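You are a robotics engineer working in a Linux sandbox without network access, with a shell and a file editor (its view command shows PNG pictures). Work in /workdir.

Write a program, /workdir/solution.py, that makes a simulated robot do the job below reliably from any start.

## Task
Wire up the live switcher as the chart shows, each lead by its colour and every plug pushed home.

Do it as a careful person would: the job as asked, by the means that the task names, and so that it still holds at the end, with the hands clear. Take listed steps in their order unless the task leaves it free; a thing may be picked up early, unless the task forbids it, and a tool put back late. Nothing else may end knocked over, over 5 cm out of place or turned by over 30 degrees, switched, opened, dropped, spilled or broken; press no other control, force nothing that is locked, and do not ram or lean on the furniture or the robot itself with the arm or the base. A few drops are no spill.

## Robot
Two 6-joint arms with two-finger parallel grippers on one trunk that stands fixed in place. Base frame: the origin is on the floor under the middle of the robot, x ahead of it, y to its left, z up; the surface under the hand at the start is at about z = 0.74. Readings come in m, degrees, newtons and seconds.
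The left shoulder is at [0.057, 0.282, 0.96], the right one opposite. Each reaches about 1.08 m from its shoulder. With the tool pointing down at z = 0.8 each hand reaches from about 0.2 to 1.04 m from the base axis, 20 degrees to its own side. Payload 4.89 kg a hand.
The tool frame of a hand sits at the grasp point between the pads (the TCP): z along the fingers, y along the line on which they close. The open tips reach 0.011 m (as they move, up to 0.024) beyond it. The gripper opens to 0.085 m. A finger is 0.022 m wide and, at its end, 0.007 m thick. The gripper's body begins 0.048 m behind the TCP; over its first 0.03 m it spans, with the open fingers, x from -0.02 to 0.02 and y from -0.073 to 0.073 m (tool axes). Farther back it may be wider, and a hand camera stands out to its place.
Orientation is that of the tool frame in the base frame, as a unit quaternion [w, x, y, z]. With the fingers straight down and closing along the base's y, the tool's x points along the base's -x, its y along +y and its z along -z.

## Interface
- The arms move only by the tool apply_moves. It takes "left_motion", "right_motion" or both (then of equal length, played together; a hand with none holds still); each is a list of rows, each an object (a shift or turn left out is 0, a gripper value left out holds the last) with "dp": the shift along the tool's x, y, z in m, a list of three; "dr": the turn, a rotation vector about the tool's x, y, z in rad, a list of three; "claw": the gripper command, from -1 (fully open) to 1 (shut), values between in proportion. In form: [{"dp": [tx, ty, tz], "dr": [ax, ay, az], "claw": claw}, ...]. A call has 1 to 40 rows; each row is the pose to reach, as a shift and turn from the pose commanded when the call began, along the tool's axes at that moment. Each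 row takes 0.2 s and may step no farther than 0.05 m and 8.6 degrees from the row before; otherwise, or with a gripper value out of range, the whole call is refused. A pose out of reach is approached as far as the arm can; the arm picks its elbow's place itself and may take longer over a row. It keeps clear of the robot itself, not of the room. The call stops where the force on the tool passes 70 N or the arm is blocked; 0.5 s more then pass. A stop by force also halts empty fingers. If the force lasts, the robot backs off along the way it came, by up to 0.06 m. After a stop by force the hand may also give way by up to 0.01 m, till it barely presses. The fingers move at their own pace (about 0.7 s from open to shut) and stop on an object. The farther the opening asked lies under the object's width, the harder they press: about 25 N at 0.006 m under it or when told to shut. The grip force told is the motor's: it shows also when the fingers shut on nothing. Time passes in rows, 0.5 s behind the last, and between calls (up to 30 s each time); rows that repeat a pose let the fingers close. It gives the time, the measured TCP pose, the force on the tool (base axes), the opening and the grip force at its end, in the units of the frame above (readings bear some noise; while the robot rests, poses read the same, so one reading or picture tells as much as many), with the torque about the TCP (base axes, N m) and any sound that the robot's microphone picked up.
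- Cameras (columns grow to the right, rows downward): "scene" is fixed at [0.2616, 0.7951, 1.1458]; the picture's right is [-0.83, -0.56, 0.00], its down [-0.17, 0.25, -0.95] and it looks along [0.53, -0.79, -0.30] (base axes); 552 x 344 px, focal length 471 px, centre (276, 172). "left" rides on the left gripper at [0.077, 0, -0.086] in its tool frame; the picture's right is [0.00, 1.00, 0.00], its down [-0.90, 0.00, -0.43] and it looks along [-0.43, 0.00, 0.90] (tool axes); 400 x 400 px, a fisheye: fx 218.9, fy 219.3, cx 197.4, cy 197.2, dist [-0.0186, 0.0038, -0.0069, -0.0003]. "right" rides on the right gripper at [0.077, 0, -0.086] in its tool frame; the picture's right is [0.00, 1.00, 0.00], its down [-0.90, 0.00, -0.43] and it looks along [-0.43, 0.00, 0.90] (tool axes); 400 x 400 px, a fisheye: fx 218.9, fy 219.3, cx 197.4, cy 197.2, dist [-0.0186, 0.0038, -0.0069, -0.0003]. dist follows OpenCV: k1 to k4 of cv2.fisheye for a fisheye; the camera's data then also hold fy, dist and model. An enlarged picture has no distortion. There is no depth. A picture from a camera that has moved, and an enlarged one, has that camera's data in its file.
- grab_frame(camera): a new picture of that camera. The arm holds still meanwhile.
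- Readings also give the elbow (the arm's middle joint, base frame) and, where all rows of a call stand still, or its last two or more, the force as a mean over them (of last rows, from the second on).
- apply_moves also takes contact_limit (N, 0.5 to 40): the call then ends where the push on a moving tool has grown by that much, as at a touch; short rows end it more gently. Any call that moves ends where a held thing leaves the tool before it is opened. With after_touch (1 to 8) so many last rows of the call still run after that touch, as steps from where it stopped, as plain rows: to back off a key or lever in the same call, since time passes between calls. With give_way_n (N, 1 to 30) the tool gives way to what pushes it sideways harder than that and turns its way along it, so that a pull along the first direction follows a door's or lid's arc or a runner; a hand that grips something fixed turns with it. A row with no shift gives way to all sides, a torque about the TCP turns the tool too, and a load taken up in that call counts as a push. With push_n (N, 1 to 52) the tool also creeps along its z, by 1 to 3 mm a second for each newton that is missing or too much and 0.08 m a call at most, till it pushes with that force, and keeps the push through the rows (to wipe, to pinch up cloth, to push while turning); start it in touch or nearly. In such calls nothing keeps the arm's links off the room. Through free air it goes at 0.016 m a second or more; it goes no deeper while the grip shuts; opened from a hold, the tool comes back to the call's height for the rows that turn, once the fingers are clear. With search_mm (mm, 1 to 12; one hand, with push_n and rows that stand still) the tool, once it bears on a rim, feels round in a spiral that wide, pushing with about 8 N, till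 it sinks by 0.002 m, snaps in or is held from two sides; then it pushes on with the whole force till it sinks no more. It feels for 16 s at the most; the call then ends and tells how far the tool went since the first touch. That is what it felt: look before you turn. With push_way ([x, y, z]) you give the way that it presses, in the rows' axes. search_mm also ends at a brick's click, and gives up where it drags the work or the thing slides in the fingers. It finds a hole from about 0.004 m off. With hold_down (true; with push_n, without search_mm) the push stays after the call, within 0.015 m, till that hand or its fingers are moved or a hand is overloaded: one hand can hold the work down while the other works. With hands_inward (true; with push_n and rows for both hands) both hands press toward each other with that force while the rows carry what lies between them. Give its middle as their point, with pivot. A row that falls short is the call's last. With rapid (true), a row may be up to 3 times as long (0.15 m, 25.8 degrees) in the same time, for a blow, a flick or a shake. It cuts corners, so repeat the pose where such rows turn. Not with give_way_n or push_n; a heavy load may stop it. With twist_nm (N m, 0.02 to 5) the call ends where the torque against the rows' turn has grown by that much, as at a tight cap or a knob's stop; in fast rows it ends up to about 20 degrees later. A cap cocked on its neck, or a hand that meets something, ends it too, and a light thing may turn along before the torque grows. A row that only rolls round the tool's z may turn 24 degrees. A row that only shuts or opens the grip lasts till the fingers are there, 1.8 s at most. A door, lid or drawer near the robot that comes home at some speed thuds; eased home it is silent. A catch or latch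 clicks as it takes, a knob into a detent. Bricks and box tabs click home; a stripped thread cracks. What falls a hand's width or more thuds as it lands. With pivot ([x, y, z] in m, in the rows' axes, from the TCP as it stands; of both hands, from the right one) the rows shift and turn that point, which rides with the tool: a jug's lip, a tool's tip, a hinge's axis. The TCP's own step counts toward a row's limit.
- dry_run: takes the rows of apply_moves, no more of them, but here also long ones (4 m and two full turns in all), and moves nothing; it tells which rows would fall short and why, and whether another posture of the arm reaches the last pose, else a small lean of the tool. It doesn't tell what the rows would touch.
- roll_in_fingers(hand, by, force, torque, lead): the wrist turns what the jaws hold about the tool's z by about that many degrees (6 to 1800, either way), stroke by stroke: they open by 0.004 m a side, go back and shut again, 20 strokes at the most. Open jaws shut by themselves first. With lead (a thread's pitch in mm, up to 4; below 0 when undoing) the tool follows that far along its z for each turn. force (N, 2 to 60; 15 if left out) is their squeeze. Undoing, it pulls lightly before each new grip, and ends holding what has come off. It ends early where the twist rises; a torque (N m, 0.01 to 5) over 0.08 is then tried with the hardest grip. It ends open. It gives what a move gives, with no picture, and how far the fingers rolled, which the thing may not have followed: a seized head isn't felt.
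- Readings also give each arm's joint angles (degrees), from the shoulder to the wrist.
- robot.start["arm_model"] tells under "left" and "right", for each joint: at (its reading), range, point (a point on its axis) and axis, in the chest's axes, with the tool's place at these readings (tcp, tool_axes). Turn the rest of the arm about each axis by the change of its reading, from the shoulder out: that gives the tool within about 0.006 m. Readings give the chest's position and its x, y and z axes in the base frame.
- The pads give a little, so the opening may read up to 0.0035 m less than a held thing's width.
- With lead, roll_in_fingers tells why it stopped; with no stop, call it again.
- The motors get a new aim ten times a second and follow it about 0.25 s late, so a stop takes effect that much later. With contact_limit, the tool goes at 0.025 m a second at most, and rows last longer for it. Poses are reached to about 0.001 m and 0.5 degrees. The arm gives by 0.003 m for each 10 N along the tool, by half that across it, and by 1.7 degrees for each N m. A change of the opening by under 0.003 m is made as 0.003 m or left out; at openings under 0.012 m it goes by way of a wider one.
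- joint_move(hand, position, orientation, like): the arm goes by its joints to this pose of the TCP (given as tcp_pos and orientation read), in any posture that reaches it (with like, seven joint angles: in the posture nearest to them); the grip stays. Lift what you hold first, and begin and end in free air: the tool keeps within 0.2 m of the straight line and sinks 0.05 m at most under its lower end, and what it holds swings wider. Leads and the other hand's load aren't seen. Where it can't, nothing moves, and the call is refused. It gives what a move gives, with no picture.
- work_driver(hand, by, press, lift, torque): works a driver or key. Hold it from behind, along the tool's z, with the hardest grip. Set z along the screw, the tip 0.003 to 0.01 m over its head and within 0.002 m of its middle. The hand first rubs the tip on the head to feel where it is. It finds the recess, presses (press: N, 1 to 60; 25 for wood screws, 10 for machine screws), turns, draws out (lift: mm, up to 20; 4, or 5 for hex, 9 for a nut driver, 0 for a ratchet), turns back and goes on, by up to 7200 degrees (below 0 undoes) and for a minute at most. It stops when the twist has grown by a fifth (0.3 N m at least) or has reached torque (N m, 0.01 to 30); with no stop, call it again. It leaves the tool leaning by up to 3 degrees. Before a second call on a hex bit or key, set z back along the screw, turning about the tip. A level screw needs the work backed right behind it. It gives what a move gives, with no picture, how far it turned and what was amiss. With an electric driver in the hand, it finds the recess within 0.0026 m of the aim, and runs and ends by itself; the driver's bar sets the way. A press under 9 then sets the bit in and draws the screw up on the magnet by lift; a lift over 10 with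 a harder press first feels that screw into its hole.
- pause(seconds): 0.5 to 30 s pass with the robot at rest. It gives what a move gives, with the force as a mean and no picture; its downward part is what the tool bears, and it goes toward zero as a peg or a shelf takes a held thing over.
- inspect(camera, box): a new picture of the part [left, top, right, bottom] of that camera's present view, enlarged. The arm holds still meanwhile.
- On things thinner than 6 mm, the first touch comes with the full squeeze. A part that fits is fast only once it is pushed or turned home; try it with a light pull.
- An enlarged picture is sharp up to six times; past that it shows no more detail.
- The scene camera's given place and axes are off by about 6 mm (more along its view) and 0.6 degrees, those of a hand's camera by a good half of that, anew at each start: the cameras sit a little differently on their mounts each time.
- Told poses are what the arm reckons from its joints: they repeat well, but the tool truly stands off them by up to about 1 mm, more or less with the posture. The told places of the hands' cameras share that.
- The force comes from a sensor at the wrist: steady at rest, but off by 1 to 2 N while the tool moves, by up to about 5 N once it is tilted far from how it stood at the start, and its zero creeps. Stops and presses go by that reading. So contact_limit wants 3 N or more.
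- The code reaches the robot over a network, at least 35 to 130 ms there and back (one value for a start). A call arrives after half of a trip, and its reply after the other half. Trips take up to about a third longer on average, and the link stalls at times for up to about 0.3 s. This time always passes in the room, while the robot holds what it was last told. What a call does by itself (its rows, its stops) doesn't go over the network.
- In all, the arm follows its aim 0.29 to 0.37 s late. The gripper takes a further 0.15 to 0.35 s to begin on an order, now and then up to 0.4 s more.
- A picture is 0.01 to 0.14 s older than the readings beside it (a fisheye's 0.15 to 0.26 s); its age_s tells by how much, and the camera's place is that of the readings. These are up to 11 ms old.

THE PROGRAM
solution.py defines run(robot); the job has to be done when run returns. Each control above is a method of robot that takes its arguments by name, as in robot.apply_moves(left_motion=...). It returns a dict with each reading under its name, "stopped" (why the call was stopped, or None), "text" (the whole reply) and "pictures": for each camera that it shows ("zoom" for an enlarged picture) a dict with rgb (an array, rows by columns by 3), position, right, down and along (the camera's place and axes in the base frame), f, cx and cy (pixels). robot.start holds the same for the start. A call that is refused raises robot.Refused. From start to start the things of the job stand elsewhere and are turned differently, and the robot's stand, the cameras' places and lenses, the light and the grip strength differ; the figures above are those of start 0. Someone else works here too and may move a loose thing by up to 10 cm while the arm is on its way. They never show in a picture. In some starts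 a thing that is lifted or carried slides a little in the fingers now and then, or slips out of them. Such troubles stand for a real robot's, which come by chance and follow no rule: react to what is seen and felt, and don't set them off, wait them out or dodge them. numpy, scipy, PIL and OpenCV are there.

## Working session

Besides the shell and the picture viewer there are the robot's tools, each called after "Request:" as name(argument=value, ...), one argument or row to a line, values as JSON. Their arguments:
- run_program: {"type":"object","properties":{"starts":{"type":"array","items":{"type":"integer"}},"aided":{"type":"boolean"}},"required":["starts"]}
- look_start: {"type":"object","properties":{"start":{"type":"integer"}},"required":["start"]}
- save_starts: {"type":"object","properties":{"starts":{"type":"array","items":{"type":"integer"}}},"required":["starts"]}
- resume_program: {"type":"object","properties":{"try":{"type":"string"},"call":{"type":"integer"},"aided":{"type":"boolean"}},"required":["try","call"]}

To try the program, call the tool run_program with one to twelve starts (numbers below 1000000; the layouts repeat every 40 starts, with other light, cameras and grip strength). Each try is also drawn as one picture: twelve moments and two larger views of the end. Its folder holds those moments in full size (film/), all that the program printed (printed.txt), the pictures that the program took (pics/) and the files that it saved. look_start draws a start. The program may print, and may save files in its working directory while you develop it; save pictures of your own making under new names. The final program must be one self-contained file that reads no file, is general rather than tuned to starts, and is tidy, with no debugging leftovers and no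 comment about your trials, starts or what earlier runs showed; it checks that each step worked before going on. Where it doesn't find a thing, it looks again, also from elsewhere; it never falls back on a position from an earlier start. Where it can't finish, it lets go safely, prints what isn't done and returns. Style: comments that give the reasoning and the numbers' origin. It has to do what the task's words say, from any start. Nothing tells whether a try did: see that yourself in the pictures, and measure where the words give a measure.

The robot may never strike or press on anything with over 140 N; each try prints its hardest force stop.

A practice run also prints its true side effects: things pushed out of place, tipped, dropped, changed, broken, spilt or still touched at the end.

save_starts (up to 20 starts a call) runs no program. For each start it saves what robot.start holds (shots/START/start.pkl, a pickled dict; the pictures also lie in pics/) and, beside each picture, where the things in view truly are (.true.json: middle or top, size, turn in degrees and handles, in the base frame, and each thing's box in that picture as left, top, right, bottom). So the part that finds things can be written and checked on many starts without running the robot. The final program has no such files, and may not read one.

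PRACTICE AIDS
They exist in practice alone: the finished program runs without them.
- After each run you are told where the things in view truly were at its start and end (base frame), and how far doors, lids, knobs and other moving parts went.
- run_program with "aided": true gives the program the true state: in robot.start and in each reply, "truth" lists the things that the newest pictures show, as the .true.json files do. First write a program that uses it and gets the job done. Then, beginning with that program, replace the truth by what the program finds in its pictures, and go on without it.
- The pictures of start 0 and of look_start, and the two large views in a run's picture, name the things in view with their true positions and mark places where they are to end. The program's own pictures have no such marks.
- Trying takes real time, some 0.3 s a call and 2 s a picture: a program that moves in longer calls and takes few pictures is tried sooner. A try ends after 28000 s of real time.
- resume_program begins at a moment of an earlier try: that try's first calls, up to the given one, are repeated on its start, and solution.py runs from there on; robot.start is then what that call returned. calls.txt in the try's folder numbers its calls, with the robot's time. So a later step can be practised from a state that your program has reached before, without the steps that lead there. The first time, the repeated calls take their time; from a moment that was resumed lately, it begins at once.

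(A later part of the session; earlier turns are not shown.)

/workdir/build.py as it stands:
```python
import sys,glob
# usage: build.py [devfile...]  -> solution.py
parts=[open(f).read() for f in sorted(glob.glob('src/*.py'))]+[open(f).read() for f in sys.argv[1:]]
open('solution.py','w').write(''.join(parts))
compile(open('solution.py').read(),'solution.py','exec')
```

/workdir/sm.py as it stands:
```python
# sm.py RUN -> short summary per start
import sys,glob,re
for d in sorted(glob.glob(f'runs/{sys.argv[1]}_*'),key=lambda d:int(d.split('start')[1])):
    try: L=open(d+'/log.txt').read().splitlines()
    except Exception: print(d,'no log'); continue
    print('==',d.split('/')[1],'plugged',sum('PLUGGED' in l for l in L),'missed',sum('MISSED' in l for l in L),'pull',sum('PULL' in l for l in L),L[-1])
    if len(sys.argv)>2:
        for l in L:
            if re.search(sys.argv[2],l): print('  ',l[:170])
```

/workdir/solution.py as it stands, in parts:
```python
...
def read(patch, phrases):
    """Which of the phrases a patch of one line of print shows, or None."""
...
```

Request:
run_program(
  starts=[12001,12003,12005,12007,12011,12013,12015,12017,12019,12021,12023,12029],
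  aided=true,
)

```text
start 12001: the program ran to its end; ended at 584 s after 309 calls; force stops 0; side effects: none; picture: runs/032_start12001/film.png
truly, at the start (base frame, m): yellow lead middle [0.646, 0.283, 0.743]; yellow plug middle [0.733, 0.483, 0.746], turned -87.0 degrees; yellow plug middle [0.756, 0.094, 0.746], turned -87.0 degrees; green lead middle [0.678, 0.297, 0.743]; green plug middle [0.773, 0.386, 0.747], turned -101.0 degrees; green plug middle [0.734, 0.18, 0.747], turned -101.0 degrees; blue lead middle [0.671, -0.179, 0.743]; blue plug middle [0.791, 0.004, 0.746], turned -97.0 degrees; blue plug middle [0.745, -0.384, 0.746], turned -97.0 degrees; orange lead middle [0.723, -0.18, 0.743]; orange plug middle [0.773, -0.067, 0.745], turned -82.0 degrees; orange plug middle [0.804, -0.275, 0.745], turned -82.0 degrees; monitor middle [0.919, -0.27, 0.842], turned -90.0 degrees; recorder middle [0.919, -0.125, 0.775], turned -90.0 degrees
truly, at the end (base frame, m): yellow lead middle [0.723, 0.235, 0.758]; yellow plug middle [0.834, 0.411, 0.78], turned -90.0 degrees; yellow plug middle [0.834, 0.058, 0.78], turned -90.0 degrees; green lead middle [0.743, 0.234, 0.77]; green plug middle [0.834, 0.287, 0.78], turned -92.0 degrees; green plug middle [0.845, 0.184, 0.78], turned -90.0 degrees; blue lead middle [0.707, -0.125, 0.758]; blue plug middle [0.834, 0.016, 0.78], turned -90.0 degrees; blue plug middle [0.834, -0.27, 0.78], turned -90.0 degrees; orange lead middle [0.748, -0.073, 0.769]; orange plug middle [0.834, -0.025, 0.78], turned -91.0 degrees; orange plug middle [0.834, -0.125, 0.78], turned -90.0 degrees; desk microphone middle [0.91, 0.285, 0.872], turned -92.0 degrees; remote camera middle [0.921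, 0.411, 0.817], turned -90.0 degrees; recorder middle [0.92, -0.125, 0.775], turned -90.0 degrees; monitor middle [0.92, -0.27, 0.842], turned -90.0 degrees
done: every plug is home

start 12003: the program ran to its end; ended at 674 s after 360 calls; force stops 0; side effects: none; picture: runs/032_start12003/film.png
truly, at the start (base frame, m): yellow lead middle [0.73, 0.214, 0.743]; yellow plug middle [0.862, 0.387, 0.746], turned -101.0 degrees; yellow plug middle [0.787, 0.006, 0.746], turned -99.0 degrees; green lead middle [0.713, 0.135, 0.748]; green plug middle [0.748, 0.267, 0.748], turned -65.0 degrees; green plug middle [0.817, 0.07, 0.747], turned -62.0 degrees; blue lead middle [0.65, -0.298, 0.743]; blue plug middle [0.759, -0.109, 0.746], turned -93.0 degrees; blue plug middle [0.736, -0.498, 0.746], turned -93.0 degrees; orange lead middle [0.701, -0.347, 0.743]; orange plug middle [0.735, -0.228, 0.745], turned -74.0 degrees; orange plug middle [0.794, -0.429, 0.745], turned -74.0 degrees; remote camera middle [0.92, 0.265, 0.817], turned -90.0 degrees; desk microphone middle [0.918, 0.121, 0.872], turned -90.0 degrees
truly, at the end (base frame, m): yellow lead middle [0.723, 0.087, 0.757]; yellow plug middle [0.834, 0.264, 0.78], turned -90.0 degrees; yellow plug middle [0.834, -0.091, 0.78], turned -90.0 degrees; green lead middle [0.748, 0.075, 0.765]; green plug middle [0.845, 0.12, 0.78], turned -90.0 degrees; green plug middle [0.845, 0.034, 0.78], turned -89.0 degrees; blue lead middle [0.707, -0.275, 0.758]; blue plug middle [0.834, -0.133, 0.78], turned -90.0 degrees; blue plug middle [0.834, -0.421, 0.78], turned -90.0 degrees; orange lead middle [0.749, -0.223, 0.767]; orange plug middle [0.834, -0.175, 0.78], turned -91.0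 degrees; orange plug middle [0.834, -0.275, 0.78], turned -89.0 degrees; desk microphone middle [0.92, 0.12, 0.872], turned -90.0 degrees; remote camera middle [0.92, 0.265, 0.817], turned -90.0 degrees; recorder middle [0.92, -0.275, 0.775], turned -90.0 degrees; monitor middle [0.92, -0.42, 0.842], turned -90.0 degrees
done: every plug is home

start 12005: the program ran to its end; ended at 585 s after 305 calls; force stops 0; side effects: none; picture: runs/032_start12005/film.png
truly, at the start (base frame, m): yellow lead middle [0.681, 0.229, 0.743]; yellow plug middle [0.809, 0.4, 0.746], turned -101.0 degrees; yellow plug middle [0.761, 0.024, 0.746], turned -101.0 degrees; green lead middle [0.703, 0.26, 0.743]; green plug middle [0.799, 0.35, 0.747], turned -99.0 degrees; green plug middle [0.758, 0.143, 0.747], turned -100.0 degrees; blue lead middle [0.663, -0.241, 0.743]; blue plug middle [0.79, -0.062, 0.746], turned -100.0 degrees; blue plug middle [0.723, -0.447, 0.746], turned -98.0 degrees; orange lead middle [0.685, -0.242, 0.745]; orange plug middle [0.71, -0.121, 0.746], turned -71.0 degrees; orange plug middle [0.783, -0.322, 0.745], turned -74.0 degrees; recorder middle [0.913, -0.222, 0.775], turned -89.0 degrees; monitor middle [0.919, -0.37, 0.842], turned -90.0 degrees; switcher middle [0.919, -0.02, 0.78], turned -90.0 degrees; desk microphone middle [0.888, 0.173, 0.872], turned -88.0 degrees
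truly, at the end (base frame, m): yellow lead middle [0.719, 0.13, 0.758]; yellow plug middle [0.833, 0.305, 0.78], turned -89.0 degrees; yellow plug middle [0.834, -0.041, 0.78], turned -90.0 degrees; green lead middle [0.745, 0.122, 0.771]; green plug middle [0.841, 0.17, 0.78], turned -88.0 degrees; green plug middle [0.845, 0.084, 0.78], turned -90.0 degrees; blue lead middle [0.707, -0.225, 0.758]; blue plug middle [0.834, -0.083, 0.78], turned -90.0 degrees; blue plug middle [0.834, -0.371, 0.78], turned -90.0 degrees; orange lead middle [0.746, -0.17, 0.768]; orange plug middle [0.834, -0.125, 0.78], turned -91.0 degrees; orange plug middle [0.83, -0.222, 0.78], turned -89.0 degrees; desk microphone middle [0.916, 0.172, 0.872], turned -88.0 degrees; remote camera middle [0.919, 0.307, 0.817], turned -88.0 degrees; recorder middle [0.916, -0.221, 0.775], turned -89.0 degrees; monitor middle [0.92, -0.37, 0.842], turned -90.0 degrees
done: every plug is home

start 12007: the program ran to its end; ended at 582 s after 299 calls; force stops 0; side effects: none; picture: runs/032_start12007/film.png
truly, at the start (base frame, m): yellow lead middle [0.615, 0.136, 0.743]; yellow plug middle [0.72, 0.328, 0.746], turned -92.0 degrees; yellow plug middle [0.707, -0.062, 0.746], turned -92.0 degrees; green lead middle [0.673, 0.113, 0.743]; green plug middle [0.709, 0.238, 0.747], turned -70.0 degrees; green plug middle [0.781, 0.041, 0.747], turned -70.0 degrees; blue lead middle [0.681, -0.276, 0.744]; blue plug middle [0.789, -0.086, 0.746], turned -92.0 degrees; blue plug middle [0.769, -0.475, 0.746], turned -93.0 degrees; orange lead middle [0.677, -0.325, 0.744]; orange plug middle [0.692, -0.201, 0.746], turned -64.0 degrees; orange plug middle [0.782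, -0.395, 0.745], turned -68.0 degrees
truly, at the end (base frame, m): yellow lead middle [0.723, 0.087, 0.758]; yellow plug middle [0.834, 0.265, 0.78], turned -90.0 degrees; yellow plug middle [0.834, -0.091, 0.78], turned -90.0 degrees; green lead middle [0.748, 0.083, 0.768]; green plug middle [0.844, 0.136, 0.78], turned -89.0 degrees; green plug middle [0.845, 0.035, 0.78], turned -89.0 degrees; blue lead middle [0.725, -0.287, 0.756]; blue plug middle [0.834, -0.133, 0.78], turned -90.0 degrees; blue plug middle [0.834, -0.42, 0.78], turned -90.0 degrees; orange lead middle [0.75, -0.233, 0.764]; orange plug middle [0.834, -0.174, 0.78], turned -91.0 degrees; orange plug middle [0.834, -0.275, 0.78], turned -90.0 degrees; desk microphone middle [0.92, 0.137, 0.872], turned -89.0 degrees; remote camera middle [0.92, 0.265, 0.817], turned -90.0 degrees; recorder middle [0.92, -0.275, 0.775], turned -90.0 degrees; monitor middle [0.92, -0.42, 0.842], turned -90.0 degrees
done: every plug is home

start 12011: the program ran to its end; ended at 566 s after 304 calls; force stops 0; side effects: none; picture: runs/032_start12011/film.png
truly, at the start (base frame, m): yellow lead middle [0.691, 0.074, 0.743]; yellow plug middle [0.774, 0.276, 0.746], turned -86.0 degrees; yellow plug middle [0.804, -0.113, 0.746], turned -86.0 degrees; green lead middle [0.719, 0.114, 0.743]; green plug middle [0.785, 0.226, 0.747], turned -84.0 degrees; green plug middle [0.806, 0.017, 0.747], turned -84.0 degrees; blue lead middle [0.688, -0.37, 0.743]; blue plug middle [0.773, -0.17, 0.746], turned -87.0 degrees; blue plug middle [0.797, -0.559, 0.746], turned -87.0 degrees; orange lead middle [0.734, -0.296, 0.743]; orange plug middle [0.836, -0.226, 0.745], turned -114.0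 degrees; orange plug middle [0.752, -0.418, 0.745], turned -114.0 degrees; remote camera middle [0.97, 0.215, 0.817], turned -90.0 degrees
truly, at the end (base frame, m): yellow lead middle [0.774, 0.037, 0.757]; yellow plug middle [0.884, 0.214, 0.78], turned -90.0 degrees; yellow plug middle [0.884, -0.141, 0.78], turned -90.0 degrees; green lead middle [0.798, 0.03, 0.768]; green plug middle [0.895, 0.08, 0.78], turned -90.0 degrees; green plug middle [0.895, -0.015, 0.78], turned -90.0 degrees; blue lead middle [0.757, -0.324, 0.758]; blue plug middle [0.884, -0.183, 0.78], turned -90.0 degrees; blue plug middle [0.884, -0.47, 0.78], turned -90.0 degrees; orange lead middle [0.798, -0.272, 0.768]; orange plug middle [0.884, -0.225, 0.78], turned -91.0 degrees; orange plug middle [0.884, -0.325, 0.78], turned -90.0 degrees; desk microphone middle [0.97, 0.08, 0.872], turned -90.0 degrees; remote camera middle [0.97, 0.215, 0.817], turned -90.0 degrees; recorder middle [0.97, -0.325, 0.775], turned -90.0 degrees; monitor middle [0.97, -0.47, 0.842], turned -90.0 degrees
done: every plug is home

start 12013: the program ran to its end; ended at 634 s after 339 calls; force stops 0; side effects: none; picture: runs/032_start12013/film.png
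truly, at the start (base frame, m): yellow lead middle [0.699, 0.219, 0.743]; yellow plug middle [0.796, 0.414, 0.746], turned -91.0 degrees; yellow plug middle [0.798, 0.025, 0.746], turned -91.0 degrees; green lead middle [0.701, 0.136, 0.745]; green plug middle [0.674, 0.256, 0.748], turned -44.0 degrees; green plug middle [0.827, 0.142, 0.747], turned -32.0 degrees; blue lead middle [0.678, -0.228, 0.743]; blue plug middle [0.784, -0.038, 0.746], turned -93.0 degrees; blue plug middle [0.766, -0.428, 0.746], turned -93.0 degrees; orange lead middle [0.702, -0.245, 0.743]; orange plug middle [0.777, -0.147, 0.745], turned -95.0 degrees; orange plug middle [0.758, -0.356, 0.745], turned -95.0 degrees; remote camera middle [0.92, 0.315, 0.817], turned -90.0 degrees; desk microphone middle [0.92, 0.18, 0.872], turned -90.0 degrees
truly, at the end (base frame, m): yellow lead middle [0.723, 0.136, 0.757]; yellow plug middle [0.835, 0.315, 0.78], turned -90.0 degrees; yellow plug middle [0.834, -0.041, 0.78], turned -90.0 degrees; green lead middle [0.747, 0.131, 0.769]; green plug middle [0.845, 0.18, 0.78], turned -90.0 degrees; green plug middle [0.845, 0.084, 0.78], turned -90.0 degrees; blue lead middle [0.699, -0.219, 0.757]; blue plug middle [0.834, -0.083, 0.78], turned -90.0 degrees; blue plug middle [0.818, -0.37, 0.78], turned -94.0 degrees; orange lead middle [0.748, -0.172, 0.768]; orange plug middle [0.834, -0.125, 0.78], turned -91.0 degrees; orange plug middle [0.834, -0.225, 0.78], turned -90.0 degrees; monitor middle [0.904, -0.375, 0.842], turned -94.0 degrees; desk microphone middle [0.921, 0.18, 0.872], turned -90.0 degrees; remote camera middle [0.921, 0.315, 0.817], turned -90.0 degrees; recorder middle [0.92, -0.225, 0.775], turned -90.0 degrees
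done: every plug is home

start 12015: the program ran to its end; ended at 570 s after 327 calls; force stops 0; side effects: none; picture: runs/032_start12015/film.png
truly, at the start (base frame, m): yellow lead middle [0.621, 0.191, 0.743]; yellow plug middle [0.757, 0.361, 0.746], turned -102.0 degrees; yellow plug middle [0.677, -0.02, 0.746], turned -102.0 degrees; green lead middle [0.67, 0.18, 0.743]; green plug middle [0.753, 0.28, 0.747], turned -93.0 degrees; green plug middle [0.741, 0.071, 0.747], turned -93.0 degrees; blue lead middle [0.653, -0.214, 0.743]; blue plug middle [0.783, -0.023, 0.746], turned -94.0 degrees; blue plug middle [0.754, -0.412, 0.746], turned -94.0 degrees; orange lead middle [0.67, -0.182, 0.743]; orange plug middle [0.765, -0.103, 0.745], turned -108.0 degrees; orange plug middle [0.7, -0.302, 0.745], turned -108.0 degrees; remote camera middle [0.92, 0.315, 0.817], turned -90.0 degrees; desk microphone middle [0.92, 0.18, 0.872], turned -90.0 degrees
truly, at the end (base frame, m): yellow lead middle [0.723, 0.136, 0.758]; yellow plug middle [0.835, 0.315, 0.78], turned -90.0 degrees; yellow plug middle [0.834, -0.041, 0.78], turned -90.0 degrees; green lead middle [0.747, 0.131, 0.772]; green plug middle [0.845, 0.18, 0.78], turned -90.0 degrees; green plug middle [0.845, 0.084, 0.78], turned -89.0 degrees; blue lead middle [0.696, -0.228, 0.758]; blue plug middle [0.834, -0.083, 0.78], turned -90.0 degrees; blue plug middle [0.831, -0.371, 0.78], turned -93.0 degrees; orange lead middle [0.748, -0.168, 0.768]; orange plug middle [0.834, -0.125, 0.78], turned -91.0 degrees; orange plug middle [0.834, -0.216, 0.78], turned -90.0 degrees; desk microphone middle [0.921, 0.18, 0.872], turned -90.0 degrees; remote camera middle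 [0.921, 0.315, 0.817], turned -90.0 degrees; monitor middle [0.917, -0.375, 0.842], turned -93.0 degrees; recorder middle [0.92, -0.216, 0.775], turned -90.0 degrees
done: every plug is home

start 12017: the program ran to its end; ended at 555 s after 313 calls; force stops 0; side effects: none; picture: runs/032_start12017/film.png
truly, at the start (base frame, m): yellow lead middle [0.61, 0.188, 0.743]; yellow plug middle [0.729, 0.372, 0.746], turned -96.0 degrees; yellow plug middle [0.687, -0.016, 0.746], turned -96.0 degrees; green lead middle [0.694, 0.136, 0.743]; green plug middle [0.763, 0.246, 0.747], turned -86.0 degrees; green plug middle [0.778, 0.037, 0.747], turned -86.0 degrees; blue lead middle [0.663, -0.293, 0.743]; blue plug middle [0.729, -0.085, 0.746], turned -81.0 degrees; blue plug middle [0.794, -0.47, 0.746], turned -81.0 degrees; orange lead middle [0.69, -0.251, 0.743]; orange plug middle [0.786, -0.173, 0.745], turned -109.0 degrees; orange plug middle [0.719, -0.372, 0.745], turned -110.0 degrees; remote camera middle [0.917, 0.321, 0.817], turned -89.0 degrees
truly, at the end (base frame, m): yellow lead middle [0.723, 0.138, 0.757]; yellow plug middle [0.831, 0.32, 0.78], turned -89.0 degrees; yellow plug middle [0.834, -0.041, 0.78], turned -90.0 degrees; green lead middle [0.745, 0.123, 0.772]; green plug middle [0.841, 0.175, 0.78], turned -84.0 degrees; green plug middle [0.845, 0.085, 0.78], turned -89.0 degrees; blue lead middle [0.701, -0.223, 0.758]; blue plug middle [0.834, -0.083, 0.78], turned -90.0 degrees; blue plug middle [0.82, -0.373, 0.78], turned -91.0 degrees; orange lead middle [0.748, -0.172, 0.769]; orange plug middle [0.834, -0.124, 0.78], turned -91.0 degrees; orange plug middle [0.834, -0.225, 0.78], turned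 -89.0 degrees; monitor middle [0.907, -0.373, 0.842], turned -90.0 degrees; desk microphone middle [0.916, 0.184, 0.872], turned -83.0 degrees; remote camera middle [0.917, 0.321, 0.817], turned -89.0 degrees; recorder middle [0.92, -0.225, 0.775], turned -90.0 degrees
done: every plug is home

start 12019: the program ran to its end; ended at 574 s after 320 calls; force stops 0; side effects: none; picture: runs/032_start12019/film.png
truly, at the start (base frame, m): yellow lead middle [0.588, 0.135, 0.724]; yellow plug middle [0.686, 0.326, 0.748], turned -87.0 degrees; yellow plug middle [0.684, -0.06, 0.748], turned -95.0 degrees; green lead middle [0.716, 0.142, 0.743]; green plug middle [0.788, 0.25, 0.747], turned -88.0 degrees; green plug middle [0.797, 0.04, 0.747], turned -88.0 degrees; blue lead middle [0.69, -0.352, 0.744]; blue plug middle [0.783, -0.156, 0.746], turned -91.0 degrees; blue plug middle [0.784, -0.546, 0.746], turned -90.0 degrees; orange lead middle [0.69, -0.31, 0.744]; orange plug middle [0.742, -0.205, 0.746], turned -89.0 degrees; orange plug middle [0.771, -0.404, 0.745], turned -83.0 degrees; desk microphone middle [0.885, 0.133, 0.872], turned -84.0 degrees; recorder middle [0.907, -0.268, 0.775], turned -91.0 degrees; monitor middle [0.919, -0.42, 0.842], turned -90.0 degrees
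truly, at the end (base frame, m): yellow lead middle [0.723, 0.086, 0.757]; yellow plug middle [0.835, 0.264, 0.78], turned -90.0 degrees; yellow plug middle [0.834, -0.091, 0.78], turned -90.0 degrees; green lead middle [0.735, 0.065, 0.77]; green plug middle [0.818, 0.125, 0.78], turned -84.0 degrees; green plug middle [0.845, 0.034, 0.78], turned -90.0 degrees; blue lead middle [0.712, -0.293, 0.757]; blue plug middle [0.834, -0.133, 0.78], turned -90.0 degrees; blue plug middle [0.833, -0.42, 0.78], turned -90.0 degrees; orange lead middle [0.743, -0.216, 0.764]; orange plug middle [0.834, -0.175, 0.78], turned -91.0 degrees; orange plug middle [0.822, -0.267, 0.78], turned -90.0 degrees; desk microphone middle [0.893, 0.133, 0.872], turned -84.0 degrees; recorder middle [0.908, -0.268, 0.775], turned -91.0 degrees; remote camera middle [0.921, 0.265, 0.817], turned -90.0 degrees; monitor middle [0.919, -0.42, 0.842], turned -90.0 degrees
done: every plug is home

start 12021: the program ran to its end; ended at 562 s after 310 calls; force stops 0; side effects: none; picture: runs/032_start12021/film.png
truly, at the start (base frame, m): yellow lead middle [0.61, 0.119, 0.743]; yellow plug middle [0.705, 0.316, 0.746], turned -89.0 degrees; yellow plug middle [0.713, -0.074, 0.746], turned -89.0 degrees; green lead middle [0.663, 0.137, 0.743]; green plug middle [0.74, 0.242, 0.747], turned -90.0 degrees; green plug middle [0.738, 0.032, 0.747], turned -90.0 degrees; blue lead middle [0.681, -0.291, 0.744]; blue plug middle [0.78, -0.083, 0.746], turned -92.0 degrees; blue plug middle [0.762, -0.472, 0.746], turned -93.0 degrees; orange lead middle [0.686, -0.252, 0.744]; orange plug middle [0.789, -0.185, 0.745], turned -115.0 degrees; orange plug middle [0.704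, -0.374, 0.746], turned -113.0 degrees; remote camera middle [0.92, 0.265, 0.817], turned -90.0 degrees; desk microphone middle [0.92, 0.13, 0.872], turned -90.0 degrees
truly, at the end (base frame, m): yellow lead middle [0.723, 0.087, 0.757]; yellow plug middle [0.834, 0.264, 0.78], turned -90.0 degrees; yellow plug middle [0.834, -0.091, 0.78], turned -90.0 degrees; green lead middle [0.747, 0.081, 0.771]; green plug middle [0.845, 0.13, 0.78], turned -90.0 degrees; green plug middle [0.845, 0.035, 0.78], turned -89.0 degrees; blue lead middle [0.709, -0.308, 0.759]; blue plug middle [0.834, -0.133, 0.78], turned -90.0 degrees; blue plug middle [0.816, -0.422, 0.78], turned -92.0 degrees; orange lead middle [0.749, -0.221, 0.766]; orange plug middle [0.834, -0.175, 0.78], turned -91.0 degrees; orange plug middle [0.834, -0.275, 0.78], turned -90.0 degrees; monitor middle [0.902, -0.425, 0.842], turned -92.0 degrees; desk microphone middle [0.92, 0.13, 0.872], turned -90.0 degrees; remote camera middle [0.92, 0.265, 0.817], turned -90.0 degrees; recorder middle [0.92, -0.275, 0.775], turned -90.0 degrees
done: every plug is home

start 12023: the program ran to its end; ended at 555 s after 316 calls; force stops 0; side effects: none; picture: runs/032_start12023/film.png
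truly, at the start (base frame, m): yellow lead middle [0.654, 0.135, 0.743]; yellow plug middle [0.694, 0.35, 0.746], turned -74.0 degrees; yellow plug middle [0.803, -0.025, 0.746], turned -74.0 degrees; green lead middle [0.692, 0.14, 0.743]; green plug middle [0.781, 0.235, 0.747], turned -97.0 degrees; green plug middle [0.754, 0.026, 0.747], turned -97.0 degrees; blue lead middle [0.624, -0.308, 0.743]; blue plug middle [0.708, -0.107, 0.746], turned -86.0 degrees; blue plug middle [0.736, -0.496, 0.746], turned -86.0 degrees; orange lead middle [0.694, -0.306, 0.743]; orange plug middle [0.747, -0.193, 0.745], turned -83.0 degrees; orange plug middle [0.773, -0.402, 0.745], turned -83.0 degrees
truly, at the end (base frame, m): yellow lead middle [0.725, 0.089, 0.757]; yellow plug middle [0.835, 0.27, 0.78], turned -90.0 degrees; yellow plug middle [0.834, -0.091, 0.78], turned -90.0 degrees; green lead middle [0.744, 0.072, 0.772]; green plug middle [0.839, 0.12, 0.78], turned -88.0 degrees; green plug middle [0.845, 0.034, 0.78], turned -89.0 degrees; blue lead middle [0.702, -0.273, 0.758]; blue plug middle [0.834, -0.133, 0.78], turned -90.0 degrees; blue plug middle [0.823, -0.423, 0.78], turned -92.0 degrees; orange lead middle [0.748, -0.223, 0.768]; orange plug middle [0.834, -0.175, 0.78], turned -91.0 degrees; orange plug middle [0.834, -0.275, 0.78], turned -89.0 degrees; desk microphone middle [0.915, 0.123, 0.872], turned -88.0 degrees; monitor middle [0.909, -0.426, 0.842], turned -92.0 degrees; recorder middle [0.92, -0.275, 0.775], turned -90.0 degrees; remote camera middle [0.921, 0.27, 0.817], turned -90.0 degrees
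done: every plug is home

start 12029: the program ran to its end; ended at 576 s after 295 calls; force stops 0; side effects: none; picture: runs/032_start12029/film.png
truly, at the start (base frame, m): yellow lead middle [0.66, 0.188, 0.743]; yellow plug middle [0.786, 0.366, 0.746], turned -98.0 degrees; yellow plug middle [0.729, -0.02, 0.746], turned -98.0 degrees; green lead middle [0.681, 0.12, 0.743]; green plug middle [0.755, 0.227, 0.747], turned -88.0 degrees; green plug middle [0.76, 0.017, 0.747], turned -89.0 degrees; blue lead middle [0.611, -0.26, 0.743]; blue plug middle [0.706, -0.063, 0.746], turned -89.0 degrees; blue plug middle [0.712, -0.453, 0.746], turned -89.0 degrees; orange lead middle [0.667, -0.266, 0.743]; orange plug middle [0.76, -0.184, 0.745], turned -106.0 degrees; orange plug middle [0.701, -0.386, 0.745], turned -106.0 degrees
truly, at the end (base frame, m): yellow lead middle [0.726, 0.091, 0.757]; yellow plug middle [0.833, 0.273, 0.78], turned -90.0 degrees; yellow plug middle [0.834, -0.091, 0.78], turned -90.0 degrees; green lead middle [0.741, 0.07, 0.769]; green plug middle [0.833, 0.118, 0.78], turned -89.0 degrees; green plug middle [0.845, 0.034, 0.78], turned -89.0 degrees; blue lead middle [0.699, -0.271, 0.758]; blue plug middle [0.834, -0.133, 0.78], turned -90.0 degrees; blue plug middle [0.818, -0.423, 0.78], turned -93.0 degrees; orange lead middle [0.749, -0.223, 0.768]; orange plug middle [0.834, -0.175, 0.78], turned -91.0 degrees; orange plug middle [0.834, -0.275, 0.78], turned -90.0 degrees; desk microphone middle [0.908, 0.119, 0.872], turned -89.0 degrees; monitor middle [0.904, -0.429, 0.842], turned -94.0 degrees; recorder middle [0.92, -0.275, 0.775], turned -90.0 degrees; remote camera middle [0.919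, 0.273, 0.817], turned -90.0 degrees
done: every plug is home
```

```bash
cd /workdir && python3 sm.py 032 'TROUBLE|MISSED|PULL' | cut -c1-180; python3 build.py && cp -r src src_032 && wc -l solution.py && awk 'length>120' solution.py | wc -l; grep -n -i -E 'truth|debug|todo|open\(|pickle|start [0-9]|run [0-9]|trial|earlier run|imwrite|log\(' solution.py | grep -v 'np.log'; python3 - <<'E'
import ast,re
s=open('solution.py').read()
t=ast.parse(s)
names=set()
for n in ast.walk(t):
    if isinstance(n,(ast.FunctionDef,ast.ClassDef)): names.add(n.name)
for n in t.body:
    if isinstance(n,ast.Assign):
        for x in n.targets:
            if isinstance(x,ast.Name): names.add(x.id)
    if isinstance(n,(ast.Import,ast.ImportFrom)):
        for a in n.names: names.add(a.asname or a.name)
print([n for n in names if len(re.findall(r'\b'+re.escape(n)+r'\b',s))<2])
import importlib.util
sp=importlib.util.spec_from_file_location('s','solution.py');m=importlib.util.module_from_spec(sp)
import sys; sys.modules['s']=m
sp.loader.exec_module(m);print('ok')
E
head -30 solution.py; tail -16 solution.py
```

```text
== 032_start12001 plugged 8 missed 0 pull 0 [309 t=584] cpu 47
== 032_start12003 plugged 8 missed 0 pull 2 [360 t=674] cpu 64
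   [150 t=236] PULL CLEAR
   [293 t=532] PULL CLEAR
== 032_start12005 plugged 8 missed 0 pull 0 [305 t=585] cpu 49
== 032_start12007 plugged 8 missed 0 pull 0 [299 t=582] cpu 45
== 032_start12011 plugged 8 missed 0 pull 0 [304 t=566] cpu 46
== 032_start12013 plugged 9 missed 0 pull 1 [339 t=634] cpu 57
   [47 t=40] PULL CLEAR
== 032_start12015 plugged 8 missed 0 pull 0 [327 t=570] cpu 46
== 032_start12017 plugged 8 missed 0 pull 0 [313 t=555] cpu 47
== 032_start12019 plugged 8 missed 0 pull 0 [320 t=574] cpu 49
== 032_start12021 plugged 8 missed 0 pull 0 [310 t=562] cpu 48
== 032_start12023 plugged 8 missed 0 pull 0 [316 t=554] cpu 49
== 032_start12029 plugged 8 missed 0 pull 0 [295 t=576] cpu 47
1300 solution.py
0
['__call__', '__mul__', 'run']
ok
"""Wires up the live switcher as its chart shows.

The hands' cameras find the sockets and read their labels and the chart. Then, one plug at a time,
the desk is surveyed, a plug is taken from above, plug and hole are sighted in one picture, the face
is felt for, and the plug is pushed until its latch snaps. In the end every plug is looked at again.

The cameras give no depth, so things are placed by their known sizes and heights. Lengths are in
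metres, angles in degrees unless they are spreads of a fit, and all poses are in the base frame
unless it says otherwise.
"""
import itertools
import re
from collections import Counter
from contextlib import suppress
from dataclasses import dataclass

import cv2
import numpy as np
from scipy import ndimage
from scipy.spatial.transform import Rotation

UP = np.array([0.0, 0.0, 1.0])


# ---------------------------------------------------------------- geometry

def turn(axis, degrees):
    return Rotation.from_euler(axis, degrees, degrees=True).as_matrix()


        unread = [f"the {colour} lead, whose row wasn't read" for colour in HUES if colour not in self.leads]
        return unread + [f"the {colour} plug at {name}" for colour, names in self.leads.items() for name in names
                         if not (name in self.sockets and self.sockets[name].latched)]


def run(robot):
    job = Job(robot)
    try:
        job.work()
    except Trouble as trouble:
        print("giving up, as", trouble)
        for hand in job.hands:
            with suppress(Trouble):
                job.lay_down(hand)
    undone = job.left_undone()
    print("not done: " + "; ".join(undone) if undone else "done: every plug is home")
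```

```bash
cd /workdir && grep -n -E 'PLUGGED|check|pop' runs/032_start12013/log.txt | cut -c1-200
```

```text
19:[90 t=133]   PLUGGED SWITCHER USB (0.8522 -0.1267 0.7800) [11.5 -0.1 -0.5] 1.0deg
31:[123 t=192]   PLUGGED SWITCHER MIC (0.8579 0.0845 0.7800) [37.8 -0.3 -1.1] 1.4deg
43:[158 t=256]   PLUGGED SWITCHER OUT (0.8521 -0.0845 0.7800) [10.9  0.2 -0.3] 1.0deg
55:[192 t=321]   PLUGGED SWITCHER CAM 2 (0.8523 -0.0422 0.7800) [11.1  0.6 -0.6] 1.5deg
66:[221 t=383]   PLUGGED RECORDER USB (0.8518 -0.2258 0.7800) [12.1  0.8 -0.1] 1.1deg
78:[250 t=444]   PLUGGED MICROPHONE OUT (0.8530 0.1797 0.7800) [33.3 -0.2 -0.7] 1.3deg
89:[278 t=497]   PLUGGED MONITOR IN (0.8344 -0.3722 0.7800) [12.3 -0.  -0.4] 0.6deg
100:[304 t=550]   PLUGGED CAMERA OUT (0.8523 0.3147 0.7800) [12.  -0.1 -0.4] 0.8deg
101:[309 t=563]   check yellow 0.97 [ 0.6 -0.7 -0.5] plug 0.1 face 0.5
102:[311 t=566]   check yellow 0.98 [ 0.7 -0.  -0.2] plug 0.2 face 0.5
103:[314 t=570]   check orange 0.96 [ 1.1 -0.5  0.4] plug 0.4 face 0.0
104:[316 t=574]   check orange 0.96 [0.4 0.2 0.2] plug -0.9 face 0.5
105:[319 t=582]   check green 0.97 [-5.2 -0.2  0.4] plug 0.8 face 0.0
112:[327 t=603]   PLUGGED SWITCHER MIC (0.8590 0.0842 0.7800) [  15.7 -230.    -5.2] 1.1deg
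113:[332 t=613]   check green 0.91 [ 1.2  0.3 -0.6] plug 0.1 face 0.0
114:[334 t=617]   check blue 0.98 [ 1.4 -0.6  0.6] plug -3.4 face -2.5
115:[337 t=625]   check blue 0.97 [ 0.6 -0.1 -0.2] plug -0.2 face 0.5
```

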